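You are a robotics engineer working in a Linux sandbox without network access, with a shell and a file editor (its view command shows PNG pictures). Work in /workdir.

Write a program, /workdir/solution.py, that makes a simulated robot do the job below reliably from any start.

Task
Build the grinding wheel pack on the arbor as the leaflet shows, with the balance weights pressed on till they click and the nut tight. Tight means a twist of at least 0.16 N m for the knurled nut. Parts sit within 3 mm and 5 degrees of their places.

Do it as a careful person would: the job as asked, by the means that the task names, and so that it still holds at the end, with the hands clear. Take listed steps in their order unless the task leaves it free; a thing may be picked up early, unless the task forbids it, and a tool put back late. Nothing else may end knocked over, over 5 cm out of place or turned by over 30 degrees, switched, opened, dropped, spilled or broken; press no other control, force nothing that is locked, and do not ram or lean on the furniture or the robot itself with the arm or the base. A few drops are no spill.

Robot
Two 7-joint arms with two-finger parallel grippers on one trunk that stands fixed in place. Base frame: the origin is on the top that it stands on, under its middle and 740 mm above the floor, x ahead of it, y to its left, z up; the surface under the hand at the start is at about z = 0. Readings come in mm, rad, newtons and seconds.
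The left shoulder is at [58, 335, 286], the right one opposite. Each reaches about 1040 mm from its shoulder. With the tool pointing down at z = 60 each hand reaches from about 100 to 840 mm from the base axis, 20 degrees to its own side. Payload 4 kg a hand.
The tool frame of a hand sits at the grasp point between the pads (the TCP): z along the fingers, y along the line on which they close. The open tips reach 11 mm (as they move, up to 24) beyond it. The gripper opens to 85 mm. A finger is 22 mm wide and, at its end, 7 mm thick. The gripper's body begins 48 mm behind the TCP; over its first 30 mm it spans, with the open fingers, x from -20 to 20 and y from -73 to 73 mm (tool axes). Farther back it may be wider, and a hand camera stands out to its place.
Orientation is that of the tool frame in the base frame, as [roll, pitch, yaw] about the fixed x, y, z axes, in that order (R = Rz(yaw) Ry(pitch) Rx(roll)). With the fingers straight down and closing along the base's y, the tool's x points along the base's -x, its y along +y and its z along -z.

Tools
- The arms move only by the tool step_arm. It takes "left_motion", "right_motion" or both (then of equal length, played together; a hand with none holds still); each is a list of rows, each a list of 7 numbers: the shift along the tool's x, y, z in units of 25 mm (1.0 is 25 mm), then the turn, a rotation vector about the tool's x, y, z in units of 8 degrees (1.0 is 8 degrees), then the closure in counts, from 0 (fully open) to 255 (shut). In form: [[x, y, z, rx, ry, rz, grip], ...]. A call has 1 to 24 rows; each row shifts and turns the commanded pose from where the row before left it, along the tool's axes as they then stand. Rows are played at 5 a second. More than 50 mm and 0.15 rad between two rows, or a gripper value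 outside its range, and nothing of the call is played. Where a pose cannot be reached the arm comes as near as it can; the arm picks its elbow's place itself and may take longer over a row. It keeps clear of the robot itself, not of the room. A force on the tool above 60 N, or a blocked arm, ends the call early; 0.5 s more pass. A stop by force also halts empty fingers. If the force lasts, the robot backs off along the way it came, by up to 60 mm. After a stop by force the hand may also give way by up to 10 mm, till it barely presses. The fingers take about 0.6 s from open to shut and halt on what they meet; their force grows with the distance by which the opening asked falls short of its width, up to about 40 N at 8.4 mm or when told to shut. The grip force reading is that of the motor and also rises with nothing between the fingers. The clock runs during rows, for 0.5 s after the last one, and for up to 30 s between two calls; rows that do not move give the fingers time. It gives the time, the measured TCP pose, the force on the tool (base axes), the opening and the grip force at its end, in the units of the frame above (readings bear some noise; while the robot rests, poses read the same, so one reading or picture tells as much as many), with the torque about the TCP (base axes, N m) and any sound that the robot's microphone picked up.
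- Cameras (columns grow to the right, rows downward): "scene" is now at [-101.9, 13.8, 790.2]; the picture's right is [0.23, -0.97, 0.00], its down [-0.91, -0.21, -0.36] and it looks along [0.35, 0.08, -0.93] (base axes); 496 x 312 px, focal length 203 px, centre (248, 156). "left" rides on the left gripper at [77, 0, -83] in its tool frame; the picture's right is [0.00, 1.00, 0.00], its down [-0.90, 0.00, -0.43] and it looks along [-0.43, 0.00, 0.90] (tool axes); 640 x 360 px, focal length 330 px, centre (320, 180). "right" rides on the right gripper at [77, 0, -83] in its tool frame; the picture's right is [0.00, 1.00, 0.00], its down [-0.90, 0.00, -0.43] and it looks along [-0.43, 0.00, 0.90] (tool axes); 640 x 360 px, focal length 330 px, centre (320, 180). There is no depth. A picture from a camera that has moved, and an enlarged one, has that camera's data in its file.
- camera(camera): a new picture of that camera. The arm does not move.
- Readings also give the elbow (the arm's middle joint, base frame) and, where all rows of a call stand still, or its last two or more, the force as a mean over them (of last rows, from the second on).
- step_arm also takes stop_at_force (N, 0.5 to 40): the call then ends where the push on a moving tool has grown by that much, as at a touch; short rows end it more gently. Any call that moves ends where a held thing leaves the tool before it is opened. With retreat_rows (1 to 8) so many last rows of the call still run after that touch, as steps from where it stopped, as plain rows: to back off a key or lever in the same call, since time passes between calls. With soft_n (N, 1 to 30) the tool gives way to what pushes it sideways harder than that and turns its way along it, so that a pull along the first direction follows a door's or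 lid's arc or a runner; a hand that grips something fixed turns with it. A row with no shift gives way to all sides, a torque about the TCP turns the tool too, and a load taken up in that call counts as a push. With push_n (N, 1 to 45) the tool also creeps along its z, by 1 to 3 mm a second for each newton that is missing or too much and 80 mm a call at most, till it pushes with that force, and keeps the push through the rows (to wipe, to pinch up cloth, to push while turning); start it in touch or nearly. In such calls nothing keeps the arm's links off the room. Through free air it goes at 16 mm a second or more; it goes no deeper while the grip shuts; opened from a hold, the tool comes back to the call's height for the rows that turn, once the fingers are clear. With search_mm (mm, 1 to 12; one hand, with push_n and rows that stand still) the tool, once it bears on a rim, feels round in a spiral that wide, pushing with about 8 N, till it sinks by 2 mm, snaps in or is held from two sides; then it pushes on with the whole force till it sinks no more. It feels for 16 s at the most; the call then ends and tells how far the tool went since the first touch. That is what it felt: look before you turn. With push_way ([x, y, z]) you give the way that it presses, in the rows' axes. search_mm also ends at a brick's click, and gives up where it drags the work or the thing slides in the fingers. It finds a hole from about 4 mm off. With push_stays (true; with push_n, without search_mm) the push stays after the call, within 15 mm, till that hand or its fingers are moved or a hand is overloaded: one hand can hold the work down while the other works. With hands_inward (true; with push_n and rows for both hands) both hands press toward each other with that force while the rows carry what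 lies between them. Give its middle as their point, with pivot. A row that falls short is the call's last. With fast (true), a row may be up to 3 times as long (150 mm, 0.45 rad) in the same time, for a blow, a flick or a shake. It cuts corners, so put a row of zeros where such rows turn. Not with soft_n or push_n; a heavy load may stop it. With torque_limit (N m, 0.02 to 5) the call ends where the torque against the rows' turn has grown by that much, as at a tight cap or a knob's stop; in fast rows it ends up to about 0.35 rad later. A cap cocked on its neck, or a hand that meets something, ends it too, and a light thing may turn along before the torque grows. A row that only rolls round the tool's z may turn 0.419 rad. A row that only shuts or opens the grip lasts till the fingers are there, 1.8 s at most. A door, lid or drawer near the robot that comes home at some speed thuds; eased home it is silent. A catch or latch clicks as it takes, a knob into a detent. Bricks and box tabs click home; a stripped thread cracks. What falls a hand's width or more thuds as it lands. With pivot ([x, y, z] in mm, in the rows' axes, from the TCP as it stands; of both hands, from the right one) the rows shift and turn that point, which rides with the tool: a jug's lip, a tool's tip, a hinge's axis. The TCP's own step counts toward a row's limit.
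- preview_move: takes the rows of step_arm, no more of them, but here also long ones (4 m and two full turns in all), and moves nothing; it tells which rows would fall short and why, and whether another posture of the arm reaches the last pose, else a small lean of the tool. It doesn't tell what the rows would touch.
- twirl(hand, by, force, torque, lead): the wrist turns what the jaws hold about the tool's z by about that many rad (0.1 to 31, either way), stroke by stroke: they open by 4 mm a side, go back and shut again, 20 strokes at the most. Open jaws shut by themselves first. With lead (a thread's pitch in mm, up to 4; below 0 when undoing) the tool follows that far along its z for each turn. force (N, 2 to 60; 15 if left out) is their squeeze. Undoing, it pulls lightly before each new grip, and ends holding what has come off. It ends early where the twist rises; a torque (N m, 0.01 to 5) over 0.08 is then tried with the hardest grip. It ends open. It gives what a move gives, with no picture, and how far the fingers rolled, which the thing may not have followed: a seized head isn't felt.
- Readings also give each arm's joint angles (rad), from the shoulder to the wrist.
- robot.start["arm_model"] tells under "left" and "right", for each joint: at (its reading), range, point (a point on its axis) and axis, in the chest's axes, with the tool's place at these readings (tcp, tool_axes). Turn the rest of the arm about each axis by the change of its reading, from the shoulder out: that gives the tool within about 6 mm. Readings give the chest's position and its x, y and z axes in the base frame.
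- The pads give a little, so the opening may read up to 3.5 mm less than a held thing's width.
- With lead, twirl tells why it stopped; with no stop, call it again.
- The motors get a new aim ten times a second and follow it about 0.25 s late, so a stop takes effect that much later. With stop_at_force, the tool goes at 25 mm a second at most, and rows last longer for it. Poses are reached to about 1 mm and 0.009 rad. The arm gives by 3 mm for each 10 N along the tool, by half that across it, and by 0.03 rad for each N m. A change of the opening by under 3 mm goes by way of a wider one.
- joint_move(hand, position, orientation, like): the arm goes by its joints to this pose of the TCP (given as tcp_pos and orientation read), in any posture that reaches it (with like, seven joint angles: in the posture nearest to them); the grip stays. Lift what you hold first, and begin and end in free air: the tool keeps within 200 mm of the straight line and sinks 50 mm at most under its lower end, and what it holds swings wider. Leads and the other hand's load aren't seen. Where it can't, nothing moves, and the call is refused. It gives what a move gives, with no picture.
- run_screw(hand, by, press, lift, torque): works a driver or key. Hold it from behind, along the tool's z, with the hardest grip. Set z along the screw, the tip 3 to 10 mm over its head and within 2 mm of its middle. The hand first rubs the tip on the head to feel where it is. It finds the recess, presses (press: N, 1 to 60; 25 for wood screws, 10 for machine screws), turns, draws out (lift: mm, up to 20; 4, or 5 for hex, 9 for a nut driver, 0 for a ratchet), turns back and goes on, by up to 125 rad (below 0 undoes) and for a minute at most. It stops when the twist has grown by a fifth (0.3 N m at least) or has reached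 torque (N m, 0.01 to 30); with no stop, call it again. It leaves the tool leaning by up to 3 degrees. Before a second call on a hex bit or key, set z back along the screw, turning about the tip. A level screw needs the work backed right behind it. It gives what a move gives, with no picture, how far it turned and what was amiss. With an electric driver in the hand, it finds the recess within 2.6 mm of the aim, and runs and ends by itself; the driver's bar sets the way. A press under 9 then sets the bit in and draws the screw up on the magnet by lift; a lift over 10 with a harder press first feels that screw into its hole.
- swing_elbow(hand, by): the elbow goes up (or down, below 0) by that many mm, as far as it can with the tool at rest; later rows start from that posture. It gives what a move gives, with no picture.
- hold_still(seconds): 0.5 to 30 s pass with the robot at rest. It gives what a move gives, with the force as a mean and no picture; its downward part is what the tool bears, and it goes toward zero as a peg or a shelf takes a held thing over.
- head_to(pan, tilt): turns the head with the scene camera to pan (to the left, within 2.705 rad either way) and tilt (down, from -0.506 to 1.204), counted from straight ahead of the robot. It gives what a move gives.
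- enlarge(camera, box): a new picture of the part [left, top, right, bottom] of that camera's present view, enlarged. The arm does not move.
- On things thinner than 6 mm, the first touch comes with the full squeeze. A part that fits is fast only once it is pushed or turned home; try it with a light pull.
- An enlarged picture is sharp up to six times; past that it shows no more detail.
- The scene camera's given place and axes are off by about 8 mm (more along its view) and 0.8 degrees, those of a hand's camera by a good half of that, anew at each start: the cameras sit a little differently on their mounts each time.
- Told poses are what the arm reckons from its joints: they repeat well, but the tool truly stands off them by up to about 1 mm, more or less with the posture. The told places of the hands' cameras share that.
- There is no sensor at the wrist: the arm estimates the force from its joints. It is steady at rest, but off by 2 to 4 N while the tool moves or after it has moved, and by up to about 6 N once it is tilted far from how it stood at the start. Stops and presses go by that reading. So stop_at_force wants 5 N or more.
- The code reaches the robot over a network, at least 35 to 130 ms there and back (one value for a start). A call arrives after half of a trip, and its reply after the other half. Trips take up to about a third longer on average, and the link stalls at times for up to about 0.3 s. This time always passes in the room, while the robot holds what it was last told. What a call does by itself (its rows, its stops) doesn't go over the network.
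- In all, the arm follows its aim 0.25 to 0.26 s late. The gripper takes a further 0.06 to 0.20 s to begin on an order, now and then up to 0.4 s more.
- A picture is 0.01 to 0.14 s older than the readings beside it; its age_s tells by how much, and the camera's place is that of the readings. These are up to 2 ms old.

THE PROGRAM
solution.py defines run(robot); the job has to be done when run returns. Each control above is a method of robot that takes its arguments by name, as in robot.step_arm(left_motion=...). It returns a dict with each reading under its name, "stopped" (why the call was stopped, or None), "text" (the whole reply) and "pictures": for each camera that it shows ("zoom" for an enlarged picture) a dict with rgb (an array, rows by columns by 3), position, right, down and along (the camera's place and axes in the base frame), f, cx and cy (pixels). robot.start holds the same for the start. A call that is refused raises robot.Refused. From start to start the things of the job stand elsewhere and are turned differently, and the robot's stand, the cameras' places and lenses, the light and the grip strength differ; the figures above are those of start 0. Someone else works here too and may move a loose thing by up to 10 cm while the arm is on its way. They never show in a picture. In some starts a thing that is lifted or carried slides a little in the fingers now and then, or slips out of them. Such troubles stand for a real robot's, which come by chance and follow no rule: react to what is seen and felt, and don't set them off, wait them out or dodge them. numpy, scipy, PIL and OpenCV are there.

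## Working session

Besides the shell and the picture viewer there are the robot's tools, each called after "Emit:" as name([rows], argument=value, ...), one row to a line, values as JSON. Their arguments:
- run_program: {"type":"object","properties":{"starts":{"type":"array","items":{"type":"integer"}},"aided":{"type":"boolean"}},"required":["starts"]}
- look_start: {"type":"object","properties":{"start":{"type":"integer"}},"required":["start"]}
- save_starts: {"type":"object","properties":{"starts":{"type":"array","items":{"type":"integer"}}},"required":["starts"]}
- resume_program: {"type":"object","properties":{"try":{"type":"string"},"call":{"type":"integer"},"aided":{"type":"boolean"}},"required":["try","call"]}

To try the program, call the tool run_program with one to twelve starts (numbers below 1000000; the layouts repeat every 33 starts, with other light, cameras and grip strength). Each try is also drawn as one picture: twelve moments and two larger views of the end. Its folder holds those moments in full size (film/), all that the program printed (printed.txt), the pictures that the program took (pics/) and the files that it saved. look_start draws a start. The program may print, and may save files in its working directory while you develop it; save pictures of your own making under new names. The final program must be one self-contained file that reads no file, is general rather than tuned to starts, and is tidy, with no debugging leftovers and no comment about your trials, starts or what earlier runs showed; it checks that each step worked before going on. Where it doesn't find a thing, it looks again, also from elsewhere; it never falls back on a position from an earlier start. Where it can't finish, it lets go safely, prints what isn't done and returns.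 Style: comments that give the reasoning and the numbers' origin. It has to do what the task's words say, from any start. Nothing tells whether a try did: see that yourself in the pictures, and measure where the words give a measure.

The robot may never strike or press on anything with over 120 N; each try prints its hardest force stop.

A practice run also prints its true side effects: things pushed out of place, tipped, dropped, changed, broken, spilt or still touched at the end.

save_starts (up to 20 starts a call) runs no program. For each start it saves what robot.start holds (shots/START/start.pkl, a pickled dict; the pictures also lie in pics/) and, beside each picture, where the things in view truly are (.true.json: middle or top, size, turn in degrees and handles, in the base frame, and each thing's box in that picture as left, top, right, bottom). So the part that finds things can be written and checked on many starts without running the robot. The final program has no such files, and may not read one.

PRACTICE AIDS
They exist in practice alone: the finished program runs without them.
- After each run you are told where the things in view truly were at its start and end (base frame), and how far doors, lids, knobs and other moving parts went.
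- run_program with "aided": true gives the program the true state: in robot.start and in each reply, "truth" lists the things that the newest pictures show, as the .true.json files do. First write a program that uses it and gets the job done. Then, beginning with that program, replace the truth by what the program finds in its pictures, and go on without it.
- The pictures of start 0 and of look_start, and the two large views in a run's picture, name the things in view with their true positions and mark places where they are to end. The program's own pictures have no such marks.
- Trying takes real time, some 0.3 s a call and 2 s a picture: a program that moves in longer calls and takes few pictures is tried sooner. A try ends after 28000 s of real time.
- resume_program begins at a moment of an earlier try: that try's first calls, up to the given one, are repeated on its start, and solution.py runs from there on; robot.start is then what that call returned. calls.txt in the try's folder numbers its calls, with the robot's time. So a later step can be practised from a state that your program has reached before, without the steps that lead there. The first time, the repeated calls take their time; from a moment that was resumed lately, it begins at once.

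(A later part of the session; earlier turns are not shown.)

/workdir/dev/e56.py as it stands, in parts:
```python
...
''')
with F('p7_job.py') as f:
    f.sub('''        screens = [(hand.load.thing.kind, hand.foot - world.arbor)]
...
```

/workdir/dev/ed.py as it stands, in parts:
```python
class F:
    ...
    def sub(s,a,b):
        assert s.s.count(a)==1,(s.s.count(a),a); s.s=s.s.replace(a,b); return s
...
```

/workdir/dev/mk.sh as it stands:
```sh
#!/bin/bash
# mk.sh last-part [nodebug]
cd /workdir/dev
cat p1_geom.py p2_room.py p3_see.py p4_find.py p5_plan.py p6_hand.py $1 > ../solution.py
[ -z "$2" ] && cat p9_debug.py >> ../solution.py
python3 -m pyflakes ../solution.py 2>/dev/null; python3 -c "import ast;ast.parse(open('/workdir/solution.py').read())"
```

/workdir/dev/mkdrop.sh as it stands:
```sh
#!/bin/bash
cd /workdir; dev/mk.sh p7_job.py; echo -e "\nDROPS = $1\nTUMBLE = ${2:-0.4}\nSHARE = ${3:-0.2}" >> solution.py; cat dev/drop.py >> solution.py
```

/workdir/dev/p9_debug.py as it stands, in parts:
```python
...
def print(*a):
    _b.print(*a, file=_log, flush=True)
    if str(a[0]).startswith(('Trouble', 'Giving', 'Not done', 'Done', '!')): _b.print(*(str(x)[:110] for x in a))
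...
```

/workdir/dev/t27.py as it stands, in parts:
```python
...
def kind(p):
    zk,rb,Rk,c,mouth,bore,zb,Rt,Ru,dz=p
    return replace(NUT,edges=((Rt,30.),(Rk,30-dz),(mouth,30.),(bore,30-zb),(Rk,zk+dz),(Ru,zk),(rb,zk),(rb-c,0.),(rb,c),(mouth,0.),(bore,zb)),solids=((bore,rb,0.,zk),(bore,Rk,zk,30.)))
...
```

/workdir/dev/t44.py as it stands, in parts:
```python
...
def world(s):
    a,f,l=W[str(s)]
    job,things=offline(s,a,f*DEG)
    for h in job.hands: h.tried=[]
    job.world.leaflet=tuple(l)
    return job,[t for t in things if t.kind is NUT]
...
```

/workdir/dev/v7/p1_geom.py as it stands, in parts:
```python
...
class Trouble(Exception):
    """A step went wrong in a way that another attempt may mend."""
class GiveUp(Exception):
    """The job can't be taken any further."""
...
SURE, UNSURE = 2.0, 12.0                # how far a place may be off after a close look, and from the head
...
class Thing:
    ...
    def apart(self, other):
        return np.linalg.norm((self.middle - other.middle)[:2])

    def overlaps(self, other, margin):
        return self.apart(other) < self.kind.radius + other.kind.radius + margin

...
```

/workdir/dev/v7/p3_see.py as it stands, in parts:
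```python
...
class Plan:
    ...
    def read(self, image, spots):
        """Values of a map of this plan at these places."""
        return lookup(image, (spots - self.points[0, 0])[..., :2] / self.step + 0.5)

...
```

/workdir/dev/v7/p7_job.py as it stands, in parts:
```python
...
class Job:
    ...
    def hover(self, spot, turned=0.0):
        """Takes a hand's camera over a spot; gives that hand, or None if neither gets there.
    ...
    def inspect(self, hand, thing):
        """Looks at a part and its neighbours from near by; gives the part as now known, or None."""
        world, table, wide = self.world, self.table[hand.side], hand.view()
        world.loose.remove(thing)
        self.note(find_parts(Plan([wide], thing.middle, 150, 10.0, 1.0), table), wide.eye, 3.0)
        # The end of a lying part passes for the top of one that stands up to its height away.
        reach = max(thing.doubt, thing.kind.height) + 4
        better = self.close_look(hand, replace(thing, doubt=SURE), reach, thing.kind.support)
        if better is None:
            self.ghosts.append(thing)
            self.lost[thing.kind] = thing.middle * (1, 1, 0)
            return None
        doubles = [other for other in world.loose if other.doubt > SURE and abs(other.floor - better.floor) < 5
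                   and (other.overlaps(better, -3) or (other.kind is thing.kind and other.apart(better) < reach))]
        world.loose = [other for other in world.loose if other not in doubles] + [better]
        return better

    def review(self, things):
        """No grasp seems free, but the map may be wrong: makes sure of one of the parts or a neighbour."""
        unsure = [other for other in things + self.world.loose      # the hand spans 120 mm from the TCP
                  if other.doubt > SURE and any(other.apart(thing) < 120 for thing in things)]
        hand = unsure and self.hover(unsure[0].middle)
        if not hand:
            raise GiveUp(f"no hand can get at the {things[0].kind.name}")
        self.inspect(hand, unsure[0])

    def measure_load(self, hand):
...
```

View /workdir/runs/043_start222/film.png

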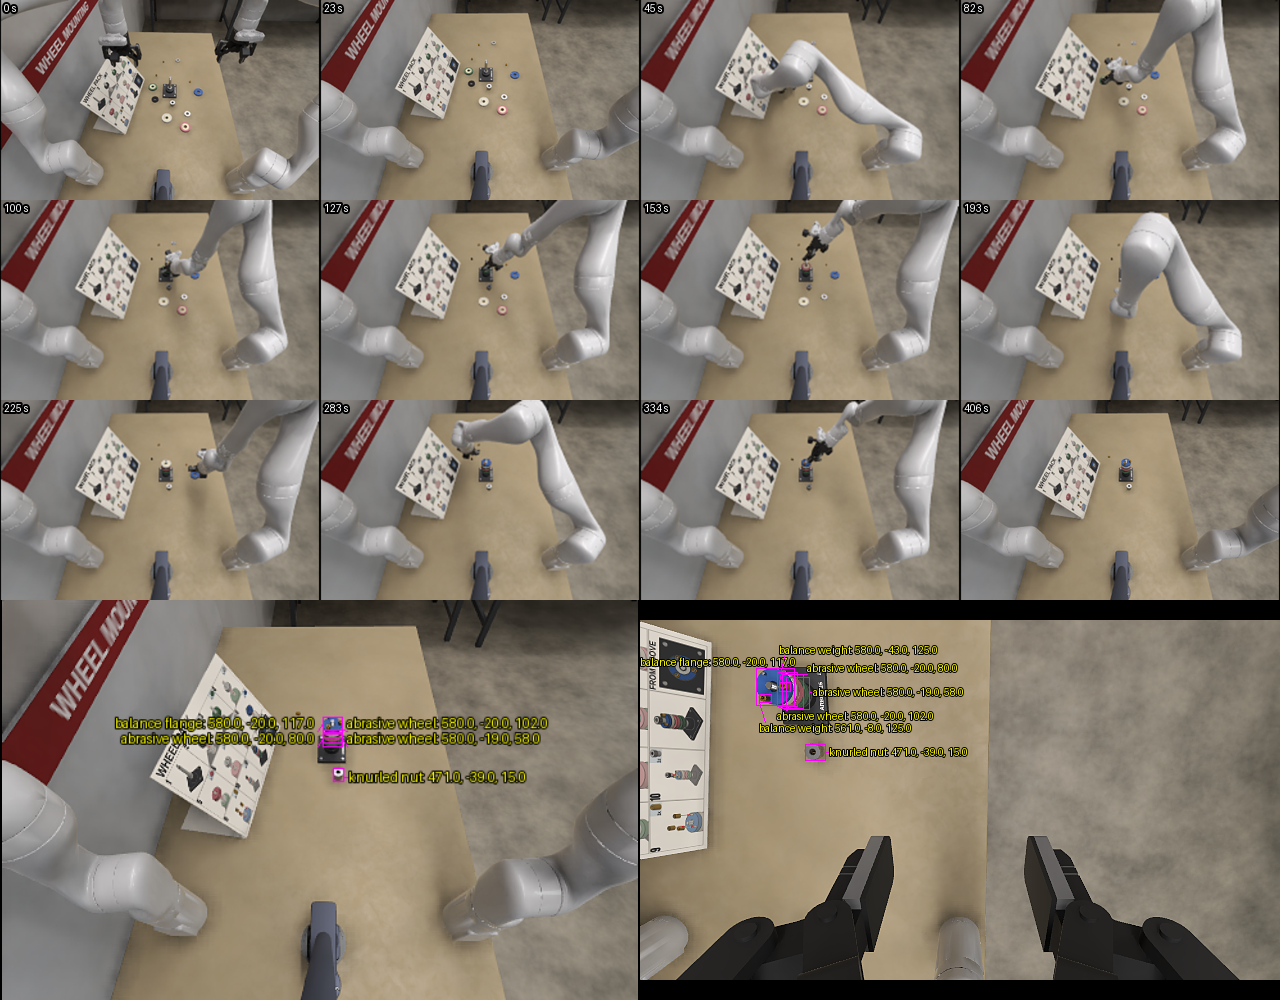

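```bash
cd /workdir; cat > dev/e57.py <<'E'
from ed import F
with F('p7_job.py') as f:
    f.sub('''        doubles = [other for other in world.loose if other.doubt > SURE and abs(other.floor - better.floor) < 5
                   and (other.overlaps(better, -3) or (other.kind is thing.kind and other.apart(better) < reach))]
        world.loose = [other for other in world.loose if other not in doubles] + [better]
        return better
''','''
        def is_double(other):
            """Two parts can't fill one place, and an unsure sighting near by is most likely of this one."""
            if other.doubt <= SURE:
                return other.kind is thing.kind and other.apart(better) < thing.kind.radius
            return other.overlaps(better, -3) or (other.kind is thing.kind and other.apart(better) < reach)

        world.loose = [other for other in world.loose if abs(other.floor - better.floor) > 5 or not is_double(other)]
        world.loose.append(better)
        return better
''')
    f.sub('''        unsure = [other for other in things + self.world.loose      # the hand spans 120 mm from the TCP
                  if other.doubt > SURE and any(other.apart(thing) < 120 for thing in things)]
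        hand = unsure and self.hover(unsure[0].middle)
        if not hand:
            raise GiveUp(f"no hand can get at the {things[0].kind.name}")
        self.inspect(hand, unsure[0])
''','''        near = [other for other in things + self.world.loose        # the hand spans 120 mm from the TCP
                if any(other.apart(thing) < 120 for thing in things)]
        unsure = [other for other in near if other.doubt > SURE]
        if hand := unsure and self.hover(unsure[0].middle):
            self.inspect(hand, unsure[0])
            return
        # Things may have been moved since they were seen, so the next attempt takes nothing for granted.
        for other in near:
            other.doubt = max(other.doubt, SURE + 1)
        for hand in self.hands:
            hand.refused.clear()
        raise Trouble(f"no hand can get at the {things[0].kind.name}")
''')
E
cd dev; PYTHONPATH=. python3 e57.py; cd ..; for r in 030 034 036 037 040 041 042 043; do echo $r $(cat runs/${r}_*/log.txt | grep -c "stopped short") $(cat runs/${r}_*/log.txt | grep -c "step_arm.*'stop_at_force': 15"); done; for s in 218 221 222; do n=$(grep -n "stopped short" runs/043_start$s/log.txt | head -1 | cut -d: -f1); sed -n "$((n-8)),$((n+6))p" runs/043_start$s/log.txt | grep -v joint_move | cut -c1-125 ; echo; done
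```

```text
030 0 3
034 0 5
036 0 3
037 0 7
040 1 4
041 0 1
042 0 0
043 3 7
   fit023 sup 0.96 at [ 279.88 -125.5   145.65] moved [-0.03 -0.04 -0.48] turned [-0.09  0.07  0.  ]
   fit024 sup 0.69 at [ 279.17 -180.76    0.03] moved [-0.96  0.08  0.03] turned [-0.21  0.06 -0.2 ]
  #79 93.2 step_arm l  [279.5, -176.6, 163.3] F[0.8, -0.8, 0.0] T-0.1 gap 57.7/42.8  
   fit025 sup 0.94 at [ 279.53 -180.74  139.92] moved [-0.    0.04 -0.43] turned [-0.07  0.44  0.  ]
  #81 95.3 step_arm l {'stop_at_force': 10} [279.7, -177.0, 138.4] F[2.8, 0.6, -1.1] T-0.4 gap 57.7/42.8 {'stopped': 'row 2 (
  #82 96.6 step_arm l {'stop_at_force': 15} [279.7, -176.6, 137.2] F[1.7, -0.3, 0.5] T-0.36 gap 57.7/42.8 {'stopped': 'row 1 
Trouble: the green wheel stopped short of its place.
  #83 98.3 step_arm l  [280.4, -176.3, 197.6] F[0.7, -0.7, 0.0] T-0.11 gap 57.7/43.2  
   fit026 sup 0.97 at [ 279.31 -125.13  146.37] moved [ 0.01  0.77 -0.11] turned [-0.02  6.38  0.  ]
   fit027 sup 0.86 at [ 279.5  -180.83    0.59] moved [ 0.32 -0.06  0.59] turned [-0.27  0.12 -0.08]
  #88 102.8 step_arm l  [280.4, -174.3, 162.0] F[1.7, -0.6, 1.5] T-0.28 gap 57.7/42.9  

   fit042 sup 0.93 at [542.15 -41.48 146.48] moved [0.09 0.03 0.5 ] turned [-0.15  0.04  0.  ]
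   fit043 sup 0.81 at [579.33 -19.34   0.7 ] moved [-0.41  0.84  0.7 ] turned [-0.21 -0.01 -0.24]
  #133 168.3 step_arm r  [575.8, -20.9, 165.9] F[0.2, 0.5, 2.1] T-0.05 gap 35.7/29.9  
   fit044 sup 0.91 at [578.25 -19.59 139.68] moved [0.11 0.03 0.5 ] turned [-0.09  0.08  0.  ]
  #135 169.3 step_arm r  [577.0, -20.2, 164.3] F[-0.6, -1.1, 1.5] T0.06 gap 35.7/29.5  
   fit045 sup 0.90 at [579.44 -18.68 138.05] moved [0.09 0.04 0.46] turned [-0.08  0.04  0.  ]
  #137 171.7 step_arm r {'stop_at_force': 10} [577.8, -21.2, 140.9] F[1.1, -2.3, 0.6] T0.06 gap 35.7/29.4 {'stopped': 'row 2 
  #138 173.2 step_arm r {'stop_at_force': 15} [577.7, -21.0, 133.6] F[-1.7, -2.3, -1.8] T-0.02 gap 35.7/29.0 {'stopped': 'row
Trouble: the spacer ring stopped short of its place.
  #139 175.2 step_arm r  [577.0, -20.2, 198.5] F[-1.9, -0.7, -0.6] T0.07 gap 35.7/29.0  
   fit046 sup 0.95 at [540.63 -41.65 147.77] moved [-0.92 -0.51  1.48] turned [-0.03  6.75  0.  ]
   fit047 sup 0.83 at [579.69 -20.64   0.55] moved [ 0.36 -1.3   0.55] turned [-0.22 -0.15  0.04]
  #143 178.2 step_arm r  [575.2, -22.5, 164.4] F[-4.0, -0.8, 1.1] T-0.11 gap 35.7/29.1  
   fit048 sup 0.96 at [579.21 -20.25 139.53] moved [-0.04 -0.03 -0.02] turned [-0.02  0.29  0.  ]

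   fit051 sup 0.86 at [533.53 -47.04 146.02] moved [-0.04 -0.05 -0.13] turned [-0.07  0.51  0.  ]
   fit052 sup 0.76 at [581.57 -19.45   1.34] moved [ 0.17 -0.13  1.34] turned [ 0.11 -0.33  0.  ]
  #159 203.3 step_arm r  [578.2, -21.0, 163.0] F[-0.2, -0.7, 2.0] T0.01 gap 57.5/28.8  
   fit053 sup 0.85 at [580.92 -19.53 139.16] moved [-0.05 -0.05 -0.23] turned [-0.12  0.24  0.  ]
  #161 205.6 step_arm r {'stop_at_force': 10} [578.3, -21.2, 138.6] F[-0.7, -0.5, 0.1] T0.05 gap 57.5/28.4 {'stopped': 'row 3
  #162 207.0 step_arm r {'stop_at_force': 15} [578.4, -21.1, 133.1] F[-0.7, -0.8, 2.9] T0.0 gap 57.5/28.1 {'stopped': 'row 2 
Trouble: the cream wheel stopped short of its place.
  #163 209.0 step_arm r  [577.9, -20.9, 196.9] F[-1.3, -0.4, -0.9] T-0.01 gap 57.5/28.3  
   fit054 sup 0.86 at [532.23 -47.77 146.71] moved [-1.22 -0.72  0.42] turned [ 0.13  9.54 -0.  ]
   fit055 sup 0.73 at [581.11 -19.42   0.95] moved [-0.46  0.03  0.95] turned [ 0.11 -0.25  0.01]
  #168 213.9 step_arm r  [576.1, -22.5, 162.2] F[-1.2, -1.2, 0.4] T0.04 gap 57.5/28.3  
```

```bash
cd /workdir; cat > dev/t49.py <<'E'
import re,glob,pickle,sys,numpy as np
np.set_printoptions(precision=2,suppress=True)
def vec(s): return np.array([float(x) for x in s.replace(',',' ').split()])
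for group in (['034','036','037'],['040','041','042','043']):
    rows=[]
    for f in sorted(sum((glob.glob(f'runs/{g}_*/log.txt') for g in group),[])):
        L=open(f).read().split('\n'); blocks=[]; cur=None
        for l in L:
            if l.startswith('Next'):
                cur=[l]; blocks.append(cur)
            elif cur is not None: cur.append(l)
        for k,b in enumerate([b for b in blocks if b[0].startswith('Next: put on') and 'nut' not in b[0]]):
            fits=[(i,l) for i,l in enumerate(b) if l.startswith('   fit')]
            i10=[i for i,l in enumerate(b) if "'stop_at_force': 10" in l]
            if not i10: continue
            i10=i10[0]
            before=[l for i,l in fits if i<i10]
            at=lambda l: vec(re.search(r' at \[(.*?)\]',l)[1])
            pk=[j for j,l in enumerate(before) if abs(at(l)[2])<4 and j>0 and at(before[j-1])[2]>100]
            if not pk: continue
            aside=at(before[pk[-1]-1]); pack=at(before[pk[-1]]); u=(pack-aside)[:2]; u/=np.linalg.norm(u); v=np.array([-u[1],u[0]])
            held=at(before[-1]); fin=at(fits[-1][1])
            if not 35<fin[2]<115: continue
            e=(held-fin)[:2]
            t0=vec(re.search(r'\[(\S+, \S+, \S+)\] F',[l for l in b[:i10] if l.startswith('  #')][-1])[1]); t1=vec(re.search(r'\[(\S+, \S+, \S+)\] F',b[i10])[1])
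            state=2 if any('stopped short' in l for l in b) else 1 if any("'stop_at_force': 15" in l for l in b) else 0
            tilt=float(re.search(r'tilt (\S+)',[l for l in b if l.startswith('   plan')][-1])[1])
            dz=float(re.search(r'moved \[(.*?)\]',before[-1])[1].split()[2])
            rows.append((e@u,e@v,state,k,tilt,(t1-t0)[:2]@u,(t1-t0)[:2]@v,t1[2],dz))
    r=np.array(rows); print(group,len(r))
    for s in (0,1,2):
        q=r[r[:,2]==s]
        if len(q): print('  state',s,len(q),'mean',q[:,:2].mean(0),'sd',q[:,:2].std(0),'hand shift',q[:,5:7].mean(0),q[:,5:7].std(0))
    print('  by disc',[r[r[:,3]==k,0].mean().round(2) for k in range(7)],'by tilt',{t:(int((r[:,4]==t).sum()),r[r[:,4]==t,0].mean().round(2),int((r[r[:,4]==t,2]>0).sum())) for t in np.unique(r[:,4])})
    print(r[r[:,2]>0][:,[0,1,2,3,4,5,6,7]])
E
python3 dev/t49.py | sed 's/np.float64//g'
```

```text
['034', '036', '037'] 252
  state 0 237 mean [-0.06 -0.  ] sd [0.48 0.43] hand shift [0.01 0.03] [0.44 0.38]
  state 1 15 mean [ 0.06 -0.09] sd [0.47 0.41] hand shift [-0.1   0.27] [0.42 0.35]
  by disc [(-0.19), (-0.2), (-0.01), (0.0), (0.1), (-0.13), (0.08)] by tilt {(0.0): (15, (0.16), 0), (25.0): (20, (0.07), 2), (35.0): (160, (-0.04), 10), (45.0): (55, (-0.2), 3), (55.0): (2, (-0.0), 0)}
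[[ -0.16  -0.37   1.     3.    35.     0.14   0.84 136.9 ]
 [  0.95  -0.33   1.     6.    35.    -0.39   0.5  138.8 ]
 [  0.08   0.55   1.     4.    25.    -0.26   0.18 141.8 ]
 [  0.07  -0.41   1.     4.    35.     0.83   0.69 134.9 ]
 [  0.2   -0.08   1.     0.    45.    -0.61  -0.46 134.6 ]
 [  0.51  -0.41   1.     4.    35.    -0.26  -0.14 134.1 ]
 [  0.42  -0.03   1.     4.    35.    -0.62   0.47 140.  ]
 [ -0.3   -0.     1.     6.    25.    -0.01   0.14 138.1 ]
 [ -0.18  -0.     1.     0.    45.     0.02   0.22 138.8 ]
 [  0.16  -0.55   1.     5.    35.    -0.21   0.6  138.6 ]
 [  0.     0.67   1.     4.    35.    -0.5    0.3  141.2 ]
 [  0.35  -0.11   1.     4.    45.     0.14   0.03 133.3 ]
 [ -0.3   -0.88   1.     5.    35.     0.54   0.73 137.3 ]
 [ -1.2    0.13   1.     4.    35.    -0.64  -0.06 134.3 ]
 [  0.32   0.49   1.     2.    35.     0.3   -0.   141.2 ]]
['040', '041', '042', '043'] 224
  state 0 214 mean [0.02 0.1 ] sd [0.53 0.46] hand shift [0.01 0.02] [0.44 0.4 ]
  state 1 6 mean [0.03 0.02] sd [0.46 0.34] hand shift [ 0.13 -0.18] [0.33 0.3 ]
  state 2 4 mean [0.42 0.38] sd [0.5  0.61] hand shift [ 0.07 -0.5 ] [0.25 0.55]
  by disc [(-0.08), (0.03), (0.09), (0.05), (0.09), (-0.01), (0.04)] by tilt {(0.0): (10, (0.45), 1), (25.0): (27, (-0.07), 1), (35.0): (128, (0.04), 5), (45.0): (55, (-0.04), 3), (55.0): (4, (0.37), 0)}
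[[  0.52   0.42   2.     1.    45.    -0.27  -0.73 137.7 ]
 [ -0.31  -0.02   1.     5.     0.    -0.14  -0.04 135.2 ]
 [  0.98  -0.7    1.     5.    35.     0.29   0.3  138.2 ]
 [  0.11   0.27   1.     2.    35.    -0.09  -0.05 140.2 ]
 [ -0.12  -0.16   2.     1.    45.     0.4    0.21 138.4 ]
 [ -0.46   0.24   1.     2.    35.    -0.1   -0.2  141.1 ]
 [ -0.03   0.17   1.     4.    35.    -0.    -0.5  141.5 ]
 [  1.19   1.36   2.     4.    25.     0.18  -1.27 140.9 ]
 [ -0.13   0.18   1.     1.    45.     0.81  -0.6  138.3 ]
 [  0.09  -0.11   2.     5.    35.    -0.01  -0.22 138.6 ]]
```

```bash
cd /workdir; mkdir -p dev/v8; cp dev/p*.py dev/v8/; cat dev/drop.py | head -60; dev/mkdrop.sh "{'balance weight':3,'knurled nut':1}" 0.7 0.25
```

```text
# ---- development only: let parts fall on purpose to practise the recovery ----
_rng = np.random.default_rng()
_drops = dict(DROPS)
_line0 = Job.line_up
def _line(self, hand, seat):
    if _drops.get(seat.kind.name, 0) > 0:
        _drops[seat.kind.name] -= 1
        load = hand.load
        o = self.seat_options(hand, load, seat)
        path = route(Room(self.world, hand), hand.joints, o.best()[1], load.balls())
        share = min(1.0, _rng.uniform(0.0, SHARE))
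        line = np.concatenate([np.linspace(a, b, 20) for a, b in zip([hand.joints] + path, path)])
        k = int(share * (len(line) - 1))
        self.park(hand.other)
        hand.follow(path[:k // 20] + [line[k]])
        t = _rng.normal(0, TUMBLE, 2).clip(-1, 1)
        hand.counts = int(255 * (1 - (load.gap + 8) / 85)); hand.load = None
        v = _rng.normal(0, 0.15, 2)
        hand.rows([[v[0], v[1], 0, t[0] * .3, t[1], 0]] * 3)
        print(f"! dropped {seat.kind.name} at {hand.tcp.round()} share {share:.2f}")
        raise Slipped(seat.kind, hand.tcp * (1, 1, 0))
    return _line0(self, hand, seat)
Job.line_up = _line
_insp0 = Job.inspect
def _insp(self, hand, thing):
    t = _insp0(self, hand, thing)
    if t and t.kind is WEIGHT and _drops.get('flip', 0) > 0 and t.lean == 0:
        _drops['flip'] -= 1
        t.marked = True; f = t.flipped(); t.at, t.axes = f.at, f.axes
        print('! flipping a weight on purpose')
    return t
Job.inspect = _insp
_pw0 = Job.put_weight
_later = _drops.pop('later', 0)
def _pw(self):
    _pw0(self)
    if self.world.weights == 1: _drops['balance weight'] = _later
Job.put_weight = _pw
_over = dict(_drops.pop('over', {}))
_line1 = Job.line_up
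def _line2(self, hand, seat):
    r = _line1(self, hand, seat)
    if _over.get(seat.kind.name, 0) > 0:
        _over[seat.kind.name] -= 1
        load, hand.load = hand.load, None
        hand.open_to(load.opening)
        print(f"! dropped {seat.kind.name} over its seat")
        raise Slipped(seat.kind, hand.tcp * (1, 1, 0))
    return r
Job.line_up = _line2
_tw0 = Hand.twirl
def _tw(self, by, torque, **o):
    r = _tw0(self, by, torque, **o)
    if _drops.get('nutaway', 0) > 0:
        _drops['nutaway'] -= 1
        raise Trouble("forced after a twirl")
    return r
Hand.twirl = _tw
```

Emit:
run_program(starts=[222,224,225,226,227,228,229,230])

```text
start 222: the program crashed; ended at 56 s after 47 calls; force stops 0; side effects: pack back is still touched; picture: runs/044_start222/film.png
truly, at the start (base frame, mm): back flange middle [508.0, 71.0, 5.0], turned 103.0 degrees; abrasive wheel middle [607.0, 93.0, 7.0], turned -171.0 degrees; spacer ring middle [409.0, -127.0, 5.0], turned 31.0 degrees; abrasive wheel middle [322.0, -111.0, 7.0], turned 1.0 degrees; spacer ring middle [885.0, -78.0, 5.0], turned -57.0 degrees; abrasive wheel middle [375.0, -7.0, 7.0], turned -6.0 degrees; balance flange middle [578.0, -206.0, 9.0], turned 52.0 degrees; balance weight middle [666.0, -158.0, 7.0], turned 82.0 degrees; balance weight middle [863.0, 32.0, 7.0], turned 9.0 degrees; balance weight middle [718.0, 76.0, 7.0], turned 137.0 degrees; knurled nut middle [471.0, -39.0, 15.0], turned 32.0 degrees; leaflet middle [486.0, 280.0, 133.0], turned -8.0 degrees
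truly, at the end (base frame, mm): back flange middle [541.0, -44.0, 150.0], turned 163.0 degrees; abrasive wheel middle [607.0, 93.0, 7.0], turned -171.0 degrees; spacer ring middle [409.0, -127.0, 5.0], turned 31.0 degrees; abrasive wheel middle [322.0, -111.0, 7.0], turned 1.0 degrees; spacer ring middle [885.0, -78.0, 5.0], turned -57.0 degrees; abrasive wheel middle [375.0, -7.0, 7.0], turned -6.0 degrees; balance flange middle [578.0, -206.0, 9.0], turned 52.0 degrees; balance weight middle [666.0, -158.0, 7.0], turned 82.0 degrees; balance weight middle [718.0, 76.0, 7.0], turned 137.0 degrees; knurled nut middle [471.0, -39.0, 15.0], turned 32.0 degrees; leaflet middle [486.0, 280.0, 133.0], turned -8.0 degrees
Traceback (most recent call last):
  File "solution.py", line 1991, in run
    job.build()
    ~~~~~~~~~^^
  File "solution.py", line 1967, in build
    step()
    ~~~~^^
  File "solution.py", line 1806, in put_disc
    foot, heading = self.line_up(hand, seat)
                    ~~~~~~~~~~~~^^^^^^^^^^^^
  File "solution.py", line 2124, in _line2
    r = _line1(self, hand, seat)
  File "solution.py", line 2104, in _line
    return _line0(self, hand, seat)
  File "solution.py", line 1779, in line_up
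    pack = self.measure_pack(hand, by_pins=seat.kind is WEIGHT)
TypeError: _ml() got an unexpected keyword argument 'by_pins'

start 224: the program crashed; ended at 48 s after 45 calls; force stops 0; side effects: pack back is still touched; picture: runs/044_start224/film.png
truly, at the start (base frame, mm): back flange middle [644.0, -77.0, 5.0], turned -173.0 degrees; abrasive wheel middle [341.0, 78.0, 7.0], turned 51.0 degrees; spacer ring middle [484.0, -122.0, 5.0], turned -85.0 degrees; abrasive wheel middle [130.0, -181.0, 7.0], turned -48.0 degrees; spacer ring middle [568.0, -124.0, 5.0], turned -119.0 degrees; abrasive wheel middle [257.0, -95.0, 7.0], turned -75.0 degrees; balance flange middle [641.0, 101.0, 9.0], turned 58.0 degrees; balance weight middle [527.0, 67.0, 7.0], turned -4.0 degrees; balance weight middle [353.0, -12.0, 7.0], turned 145.0 degrees; balance weight middle [725.0, -48.0, 7.0], turned -164.0 degrees; knurled nut middle [411.0, -140.0, 15.0], turned -123.0 degrees; leaflet middle [503.0, 275.0, 133.0], turned -4.0 degrees
truly, at the end (base frame, mm): back flange middle [457.0, -61.0, 151.0], turned -143.0 degrees; abrasive wheel middle [341.0, 78.0, 7.0], turned 51.0 degrees; spacer ring middle [484.0, -122.0, 5.0], turned -85.0 degrees; abrasive wheel middle [130.0, -181.0, 7.0], turned -48.0 degrees; spacer ring middle [568.0, -124.0, 5.0], turned -119.0 degrees; abrasive wheel middle [257.0, -95.0, 7.0], turned -75.0 degrees; balance flange middle [641.0, 101.0, 9.0], turned 58.0 degrees; balance weight middle [527.0, 67.0, 7.0], turned -4.0 degrees; balance weight middle [353.0, -12.0, 7.0], turned 145.0 degrees; balance weight middle [725.0, -48.0, 7.0], turned -164.0 degrees; knurled nut middle [411.0, -140.0, 15.0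], turned -123.0 degrees; leaflet middle [503.0, 275.0, 133.0], turned -4.0 degrees
Traceback (most recent call last):
  File "solution.py", line 1991, in run
    job.build()
    ~~~~~~~~~^^
  File "solution.py", line 1967, in build
    step()
    ~~~~^^
  File "solution.py", line 1806, in put_disc
    foot, heading = self.line_up(hand, seat)
                    ~~~~~~~~~~~~^^^^^^^^^^^^
  File "solution.py", line 2124, in _line2
    r = _line1(self, hand, seat)
  File "solution.py", line 2104, in _line
    return _line0(self, hand, seat)
  File "solution.py", line 1779, in line_up
    pack = self.measure_pack(hand, by_pins=seat.kind is WEIGHT)
TypeError: _ml() got an unexpected keyword argument 'by_pins'

start 225: the program crashed; ended at 50 s after 46 calls; force stops 0; side effects: pack back is still touched; picture: runs/044_start225/film.png
truly, at the start (base frame, mm): back flange middle [735.0, -84.0, 5.0], turned -68.0 degrees; abrasive wheel middle [460.0, -161.0, 7.0], turned -180.0 degrees; spacer ring middle [376.0, -64.0, 5.0], turned 49.0 degrees; abrasive wheel middle [413.0, 103.0, 7.0], turned -70.0 degrees; spacer ring middle [660.0, 126.0, 5.0], turned -169.0 degrees; abrasive wheel middle [199.0, 5.0, 7.0], turned -34.0 degrees; balance flange middle [693.0, -205.0, 9.0], turned 166.0 degrees; balance weight middle [618.0, -17.0, 7.0], turned 155.0 degrees; balance weight middle [317.0, 33.0, 7.0], turned -163.0 degrees; balance weight middle [259.0, -65.0, 7.0], turned -177.0 degrees; knurled nut middle [273.0, 86.0, 15.0], turned -123.0 degrees; leaflet middle [435.0, 290.0, 133.0], turned -1.0 degrees
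truly, at the end (base frame, mm): back flange middle [448.0, 15.0, 152.0], turned -83.0 degrees; abrasive wheel middle [460.0, -161.0, 7.0], turned -180.0 degrees; spacer ring middle [376.0, -64.0, 5.0], turned 49.0 degrees; abrasive wheel middle [413.0, 103.0, 7.0], turned -70.0 degrees; spacer ring middle [660.0, 126.0, 5.0], turned -169.0 degrees; abrasive wheel middle [199.0, 5.0, 7.0], turned -34.0 degrees; balance flange middle [693.0, -205.0, 9.0], turned 166.0 degrees; balance weight middle [618.0, -17.0, 7.0], turned 155.0 degrees; balance weight middle [317.0, 33.0, 7.0], turned -163.0 degrees; balance weight middle [259.0, -65.0, 7.0], turned -177.0 degrees; knurled nut middle [273.0, 86.0, 15.0], turned -123.0 degrees; leaflet middle [435.0, 290.0, 133.0], turned -1.0 degrees
Traceback (most recent call last):
  File "solution.py", line 1991, in run
    job.build()
    ~~~~~~~~~^^
  File "solution.py", line 1967, in build
    step()
    ~~~~^^
  File "solution.py", line 1806, in put_disc
    foot, heading = self.line_up(hand, seat)
                    ~~~~~~~~~~~~^^^^^^^^^^^^
  File "solution.py", line 2124, in _line2
    r = _line1(self, hand, seat)
  File "solution.py", line 2104, in _line
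    return _line0(self, hand, seat)
  File "solution.py", line 1779, in line_up
    pack = self.measure_pack(hand, by_pins=seat.kind is WEIGHT)
TypeError: _ml() got an unexpected keyword argument 'by_pins'

start 226: the program crashed; ended at 49 s after 45 calls; force stops 0; side effects: pack back is still touched; picture: runs/044_start226/film.png
truly, at the start (base frame, mm): back flange middle [513.0, -252.0, 5.0], turned -151.0 degrees; abrasive wheel middle [464.0, 32.0, 7.0], turned -3.0 degrees; spacer ring middle [327.0, -173.0, 5.0], turned 18.0 degrees; abrasive wheel middle [224.0, -12.0, 7.0], turned 155.0 degrees; spacer ring middle [929.0, -26.0, 5.0], turned 31.0 degrees; abrasive wheel middle [539.0, -123.0, 7.0], turned -114.0 degrees; balance flange middle [659.0, -110.0, 9.0], turned 22.0 degrees; balance weight middle [637.0, 104.0, 7.0], turned -99.0 degrees; balance weight middle [675.0, 101.0, 7.0], turned 84.0 degrees; balance weight middle [734.0, -32.0, 7.0], turned 148.0 degrees; knurled nut middle [444.0, -65.0, 15.0], turned 46.0 degrees; leaflet middle [464.0, 263.0, 133.0], turned -5.0 degrees
truly, at the end (base frame, mm): back flange middle [536.0, 6.0, 151.0], turned -121.0 degrees; abrasive wheel middle [464.0, 32.0, 7.0], turned -3.0 degrees; spacer ring middle [327.0, -173.0, 5.0], turned 18.0 degrees; abrasive wheel middle [224.0, -12.0, 7.0], turned 155.0 degrees; abrasive wheel middle [539.0, -123.0, 7.0], turned -114.0 degrees; balance flange middle [659.0, -110.0, 9.0], turned 22.0 degrees; balance weight middle [637.0, 104.0, 7.0], turned -99.0 degrees; balance weight middle [675.0, 101.0, 7.0], turned 84.0 degrees; knurled nut middle [444.0, -65.0, 15.0], turned 46.0 degrees; leaflet middle [464.0, 263.0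, 133.0], turned -5.0 degrees
Traceback (most recent call last):
  File "solution.py", line 1991, in run
    job.build()
    ~~~~~~~~~^^
  File "solution.py", line 1967, in build
    step()
    ~~~~^^
  File "solution.py", line 1806, in put_disc
    foot, heading = self.line_up(hand, seat)
                    ~~~~~~~~~~~~^^^^^^^^^^^^
  File "solution.py", line 2124, in _line2
    r = _line1(self, hand, seat)
  File "solution.py", line 2104, in _line
    return _line0(self, hand, seat)
  File "solution.py", line 1779, in line_up
    pack = self.measure_pack(hand, by_pins=seat.kind is WEIGHT)
TypeError: _ml() got an unexpected keyword argument 'by_pins'

start 227: the program crashed; ended at 49 s after 46 calls; force stops 0; side effects: pack back is still touched; picture: runs/044_start227/film.png
truly, at the start (base frame, mm): back flange middle [396.0, -233.0, 5.0], turned 123.0 degrees; abrasive wheel middle [734.0, -44.0, 7.0], turned -138.0 degrees; spacer ring middle [330.0, 108.0, 5.0], turned -7.0 degrees; abrasive wheel middle [422.0, 97.0, 7.0], turned -65.0 degrees; spacer ring middle [715.0, -224.0, 5.0], turned 71.0 degrees; abrasive wheel middle [279.0, -31.0, 7.0], turned 74.0 degrees; balance flange middle [773.0, 184.0, 9.0], turned -51.0 degrees; balance weight middle [555.0, -193.0, 7.0], turned -137.0 degrees; balance weight middle [646.0, 39.0, 7.0], turned 90.0 degrees; balance weight middle [551.0, 74.0, 7.0], turned 46.0 degrees; knurled nut middle [437.0, -108.0, 15.0], turned 6.0 degrees; leaflet middle [447.0, 276.0, 133.0], turned 2.0 degrees
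truly, at the end (base frame, mm): back flange middle [446.0, 14.0, 152.0], turned 137.0 degrees; abrasive wheel middle [734.0, -44.0, 7.0], turned -138.0 degrees; spacer ring middle [330.0, 108.0, 5.0], turned -7.0 degrees; abrasive wheel middle [422.0, 97.0, 7.0], turned -65.0 degrees; spacer ring middle [715.0, -224.0, 5.0], turned 71.0 degrees; abrasive wheel middle [279.0, -31.0, 7.0], turned 74.0 degrees; balance flange middle [773.0, 184.0, 9.0], turned -51.0 degrees; balance weight middle [555.0, -193.0, 7.0], turned -137.0 degrees; balance weight middle [646.0, 39.0, 7.0], turned 90.0 degrees; balance weight middle [551.0, 74.0, 7.0], turned 46.0 degrees; knurled nut middle [437.0, -108.0, 15.0], turned 6.0 degrees; leaflet middle [447.0, 276.0, 133.0], turned 2.0 degrees
Traceback (most recent call last):
  File "solution.py", line 1991, in run
    job.build()
    ~~~~~~~~~^^
  File "solution.py", line 1967, in build
    step()
    ~~~~^^
  File "solution.py", line 1806, in put_disc
    foot, heading = self.line_up(hand, seat)
                    ~~~~~~~~~~~~^^^^^^^^^^^^
  File "solution.py", line 2124, in _line2
    r = _line1(self, hand, seat)
  File "solution.py", line 2104, in _line
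    return _line0(self, hand, seat)
  File "solution.py", line 1779, in line_up
    pack = self.measure_pack(hand, by_pins=seat.kind is WEIGHT)
TypeError: _ml() got an unexpected keyword argument 'by_pins'

start 228: the program crashed; ended at 51 s after 46 calls; force stops 0; side effects: pack back is still touched; picture: runs/044_start228/film.png
truly, at the start (base frame, mm): back flange middle [486.0, 66.0, 5.0], turned 50.0 degrees; abrasive wheel middle [743.0, 38.0, 7.0], turned -76.0 degrees; spacer ring middle [397.0, -69.0, 5.0], turned 47.0 degrees; abrasive wheel middle [312.0, 114.0, 7.0], turned -19.0 degrees; spacer ring middle [520.0, -195.0, 5.0], turned 36.0 degrees; abrasive wheel middle [171.0, -12.0, 7.0], turned 108.0 degrees; balance flange middle [739.0, -196.0, 9.0], turned 46.0 degrees; balance weight middle [603.0, 78.0, 7.0], turned 124.0 degrees; balance weight middle [655.0, -128.0, 7.0], turned 72.0 degrees; balance weight middle [662.0, -8.0, 7.0], turned 164.0 degrees; knurled nut middle [434.0, -161.0, 15.0], turned -123.0 degrees; leaflet middle [605.0, 218.0, 133.0], turned -2.0 degrees
truly, at the end (base frame, mm): back flange middle [534.0, -45.0, 151.0], turned 50.0 degrees; abrasive wheel middle [743.0, 38.0, 7.0], turned -76.0 degrees; spacer ring middle [397.0, -69.0, 5.0], turned 47.0 degrees; abrasive wheel middle [312.0, 114.0, 7.0], turned -19.0 degrees; spacer ring middle [520.0, -195.0, 5.0], turned 36.0 degrees; abrasive wheel middle [171.0, -12.0, 7.0], turned 108.0 degrees; balance flange middle [739.0, -196.0, 9.0], turned 46.0 degrees; balance weight middle [603.0, 78.0, 7.0], turned 124.0 degrees; balance weight middle [655.0, -128.0, 7.0], turned 72.0 degrees; balance weight middle [662.0, -8.0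, 7.0], turned 164.0 degrees; knurled nut middle [434.0, -161.0, 15.0], turned -123.0 degrees; leaflet middle [605.0, 218.0, 133.0], turned -2.0 degrees
Traceback (most recent call last):
  File "solution.py", line 1991, in run
    job.build()
    ~~~~~~~~~^^
  File "solution.py", line 1967, in build
    step()
    ~~~~^^
  File "solution.py", line 1806, in put_disc
    foot, heading = self.line_up(hand, seat)
                    ~~~~~~~~~~~~^^^^^^^^^^^^
  File "solution.py", line 2124, in _line2
    r = _line1(self, hand, seat)
  File "solution.py", line 2104, in _line
    return _line0(self, hand, seat)
  File "solution.py", line 1779, in line_up
    pack = self.measure_pack(hand, by_pins=seat.kind is WEIGHT)
TypeError: _ml() got an unexpected keyword argument 'by_pins'

start 229: the program crashed; ended at 51 s after 47 calls; force stops 0; side effects: pack back is still touched; picture: runs/044_start229/film.png
truly, at the start (base frame, mm): back flange middle [250.0, 94.0, 5.0], turned -116.0 degrees; abrasive wheel middle [652.0, 81.0, 7.0], turned 5.0 degrees; spacer ring middle [418.0, 57.0, 5.0], turned 31.0 degrees; abrasive wheel middle [273.0, -37.0, 7.0], turned -18.0 degrees; spacer ring middle [627.0, -1.0, 5.0], turned 23.0 degrees; abrasive wheel middle [105.0, 56.0, 7.0], turned -108.0 degrees; balance flange middle [641.0, -216.0, 9.0], turned 97.0 degrees; balance weight middle [749.0, -98.0, 7.0], turned 36.0 degrees; balance weight middle [459.0, 119.0, 7.0], turned -62.0 degrees; balance weight middle [565.0, -108.0, 7.0], turned -146.0 degrees; knurled nut middle [451.0, -154.0, 15.0], turned 159.0 degrees; leaflet middle [446.0, 297.0, 133.0], turned 10.0 degrees
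truly, at the end (base frame, mm): back flange middle [467.0, -64.0, 150.0], turned -176.0 degrees; abrasive wheel middle [652.0, 81.0, 7.0], turned 5.0 degrees; spacer ring middle [418.0, 57.0, 5.0], turned 31.0 degrees; abrasive wheel middle [273.0, -37.0, 7.0], turned -18.0 degrees; spacer ring middle [627.0, -1.0, 5.0], turned 23.0 degrees; abrasive wheel middle [105.0, 56.0, 7.0], turned -108.0 degrees; balance flange middle [641.0, -216.0, 9.0], turned 97.0 degrees; balance weight middle [749.0, -98.0, 7.0], turned 36.0 degrees; balance weight middle [459.0, 119.0, 7.0], turned -62.0 degrees; balance weight middle [565.0, -108.0, 7.0], turned -146.0 degrees; knurled nut middle [451.0, -154.0, 15.0], turned 159.0 degrees; leaflet middle [446.0, 297.0, 133.0], turned 10.0 degrees
Traceback (most recent call last):
  File "solution.py", line 1991, in run
    job.build()
    ~~~~~~~~~^^
  File "solution.py", line 1967, in build
    step()
    ~~~~^^
  File "solution.py", line 1806, in put_disc
    foot, heading = self.line_up(hand, seat)
                    ~~~~~~~~~~~~^^^^^^^^^^^^
  File "solution.py", line 2124, in _line2
    r = _line1(self, hand, seat)
  File "solution.py", line 2104, in _line
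    return _line0(self, hand, seat)
  File "solution.py", line 1779, in line_up
    pack = self.measure_pack(hand, by_pins=seat.kind is WEIGHT)
TypeError: _ml() got an unexpected keyword argument 'by_pins'

start 230: the program crashed; ended at 82 s after 72 calls; force stops 0; side effects: pack back is still touched; picture: runs/044_start230/film.png
truly, at the start (base frame, mm): back flange middle [351.0, -83.0, 5.0], turned -46.0 degrees; abrasive wheel middle [348.0, -364.0, 7.0], turned 178.0 degrees; spacer ring middle [405.0, -204.0, 5.0], turned 56.0 degrees; abrasive wheel middle [376.0, -2.0, 7.0], turned -95.0 degrees; spacer ring middle [247.0, -334.0, 5.0], turned 123.0 degrees; abrasive wheel middle [94.0, -81.0, 7.0], turned -173.0 degrees; balance flange middle [296.0, -460.0, 9.0], turned -90.0 degrees; balance weight middle [326.0, -552.0, 7.0], turned -117.0 degrees; knurled nut middle [352.0, 149.0, 15.0], turned 17.0 degrees; leaflet middle [567.0, -146.0, 133.0], turned -88.0 degrees
truly, at the end (base frame, mm): back flange middle [268.0, -182.0, 151.0], turned -55.0 degrees; abrasive wheel middle [348.0, -364.0, 7.0], turned 178.0 degrees; spacer ring middle [405.0, -204.0, 5.0], turned 56.0 degrees; abrasive wheel middle [376.0, -2.0, 7.0], turned -95.0 degrees; spacer ring middle [247.0, -334.0, 5.0], turned 123.0 degrees; abrasive wheel middle [94.0, -81.0, 7.0], turned -173.0 degrees; balance flange middle [296.0, -460.0, 9.0], turned -90.0 degrees; balance weight middle [326.0, -552.0, 7.0], turned -117.0 degrees; balance weight middle [135.0, -248.0, 7.0], turned -37.0 degrees; balance weight middle [106.0, -187.0, 7.0], turned -81.0 degrees; knurled nut middle [352.0, 149.0, 15.0], turned 17.0 degrees; leaflet middle [567.0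, -146.0, 133.0], turned -88.0 degrees
Trouble: the back flange slipped out of the fingers.
Traceback (most recent call last):
  File "solution.py", line 1991, in run
    job.build()
    ~~~~~~~~~^^
  File "solution.py", line 1967, in build
    step()
    ~~~~^^
  File "solution.py", line 1806, in put_disc
    foot, heading = self.line_up(hand, seat)
                    ~~~~~~~~~~~~^^^^^^^^^^^^
  File "solution.py", line 2124, in _line2
    r = _line1(self, hand, seat)
  File "solution.py", line 2104, in _line
    return _line0(self, hand, seat)
  File "solution.py", line 1779, in line_up
    pack = self.measure_pack(hand, by_pins=seat.kind is WEIGHT)
TypeError: _ml() got an unexpected keyword argument 'by_pins'
```

```bash
cd /workdir; cat dev/mk.sh; cat dev/mkdrop.sh; cat dev/drop.py; wc -l dev/p*.py
```

```text
#!/bin/bash
# mk.sh last-part [nodebug]
cd /workdir/dev
cat p1_geom.py p2_room.py p3_see.py p4_find.py p5_plan.py p6_hand.py $1 > ../solution.py
[ -z "$2" ] && cat p9_debug.py >> ../solution.py
python3 -m pyflakes ../solution.py 2>/dev/null; python3 -c "import ast;ast.parse(open('/workdir/solution.py').read())"
#!/bin/bash
cd /workdir; dev/mk.sh p7_job.py; echo -e "\nDROPS = $1\nTUMBLE = ${2:-0.4}\nSHARE = ${3:-0.2}" >> solution.py; cat dev/drop.py >> solution.py


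# ---- development only: let parts fall on purpose to practise the recovery ----
_rng = np.random.default_rng()
_drops = dict(DROPS)
_line0 = Job.line_up
def _line(self, hand, seat):
    if _drops.get(seat.kind.name, 0) > 0:
        _drops[seat.kind.name] -= 1
        load = hand.load
        o = self.seat_options(hand, load, seat)
        path = route(Room(self.world, hand), hand.joints, o.best()[1], load.balls())
        share = min(1.0, _rng.uniform(0.0, SHARE))
        line = np.concatenate([np.linspace(a, b, 20) for a, b in zip([hand.joints] + path, path)])
        k = int(share * (len(line) - 1))
        self.park(hand.other)
        hand.follow(path[:k // 20] + [line[k]])
        t = _rng.normal(0, TUMBLE, 2).clip(-1, 1)
        hand.counts = int(255 * (1 - (load.gap + 8) / 85)); hand.load = None
        v = _rng.normal(0, 0.15, 2)
        hand.rows([[v[0], v[1], 0, t[0] * .3, t[1], 0]] * 3)
        print(f"! dropped {seat.kind.name} at {hand.tcp.round()} share {share:.2f}")
        raise Slipped(seat.kind, hand.tcp * (1, 1, 0))
    return _line0(self, hand, seat)
Job.line_up = _line
_insp0 = Job.inspect
def _insp(self, hand, thing):
    t = _insp0(self, hand, thing)
    if t and t.kind is WEIGHT and _drops.get('flip', 0) > 0 and t.lean == 0:
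        _drops['flip'] -= 1
        t.marked = True; f = t.flipped(); t.at, t.axes = f.at, f.axes
        print('! flipping a weight on purpose')
    return t
Job.inspect = _insp
_pw0 = Job.put_weight
_later = _drops.pop('later', 0)
def _pw(self):
    _pw0(self)
    if self.world.weights == 1: _drops['balance weight'] = _later
Job.put_weight = _pw
_over = dict(_drops.pop('over', {}))
_line1 = Job.line_up
def _line2(self, hand, seat):
    r = _line1(self, hand, seat)
    if _over.get(seat.kind.name, 0) > 0:
        _over[seat.kind.name] -= 1
        load, hand.load = hand.load, None
        hand.open_to(load.opening)
        print(f"! dropped {seat.kind.name} over its seat")
        raise Slipped(seat.kind, hand.tcp * (1, 1, 0))
    return r
Job.line_up = _line2
_tw0 = Hand.twirl
def _tw(self, by, torque, **o):
    r = _tw0(self, by, torque, **o)
    if _drops.get('nutaway', 0) > 0:
        _drops['nutaway'] -= 1
        raise Trouble("forced after a twirl")
    return r
Hand.twirl = _tw
_ml0 = Job.measure_pack
def _ml(self, hand):
    if hand.load and _drops.get('quit') == hand.load.thing.kind.name:
        raise GiveUp("forced while holding")
    return _ml0(self, hand)
Job.measure_pack = _ml
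   317 dev/p1_geom.py
    99 dev/p2_room.py
   226 dev/p3_see.py
   272 dev/p4_find.py
   205 dev/p5_plan.py
   195 dev/p6_hand.py
   683 dev/p7_job.py
    79 dev/p9_debug.py
  2076 total
```

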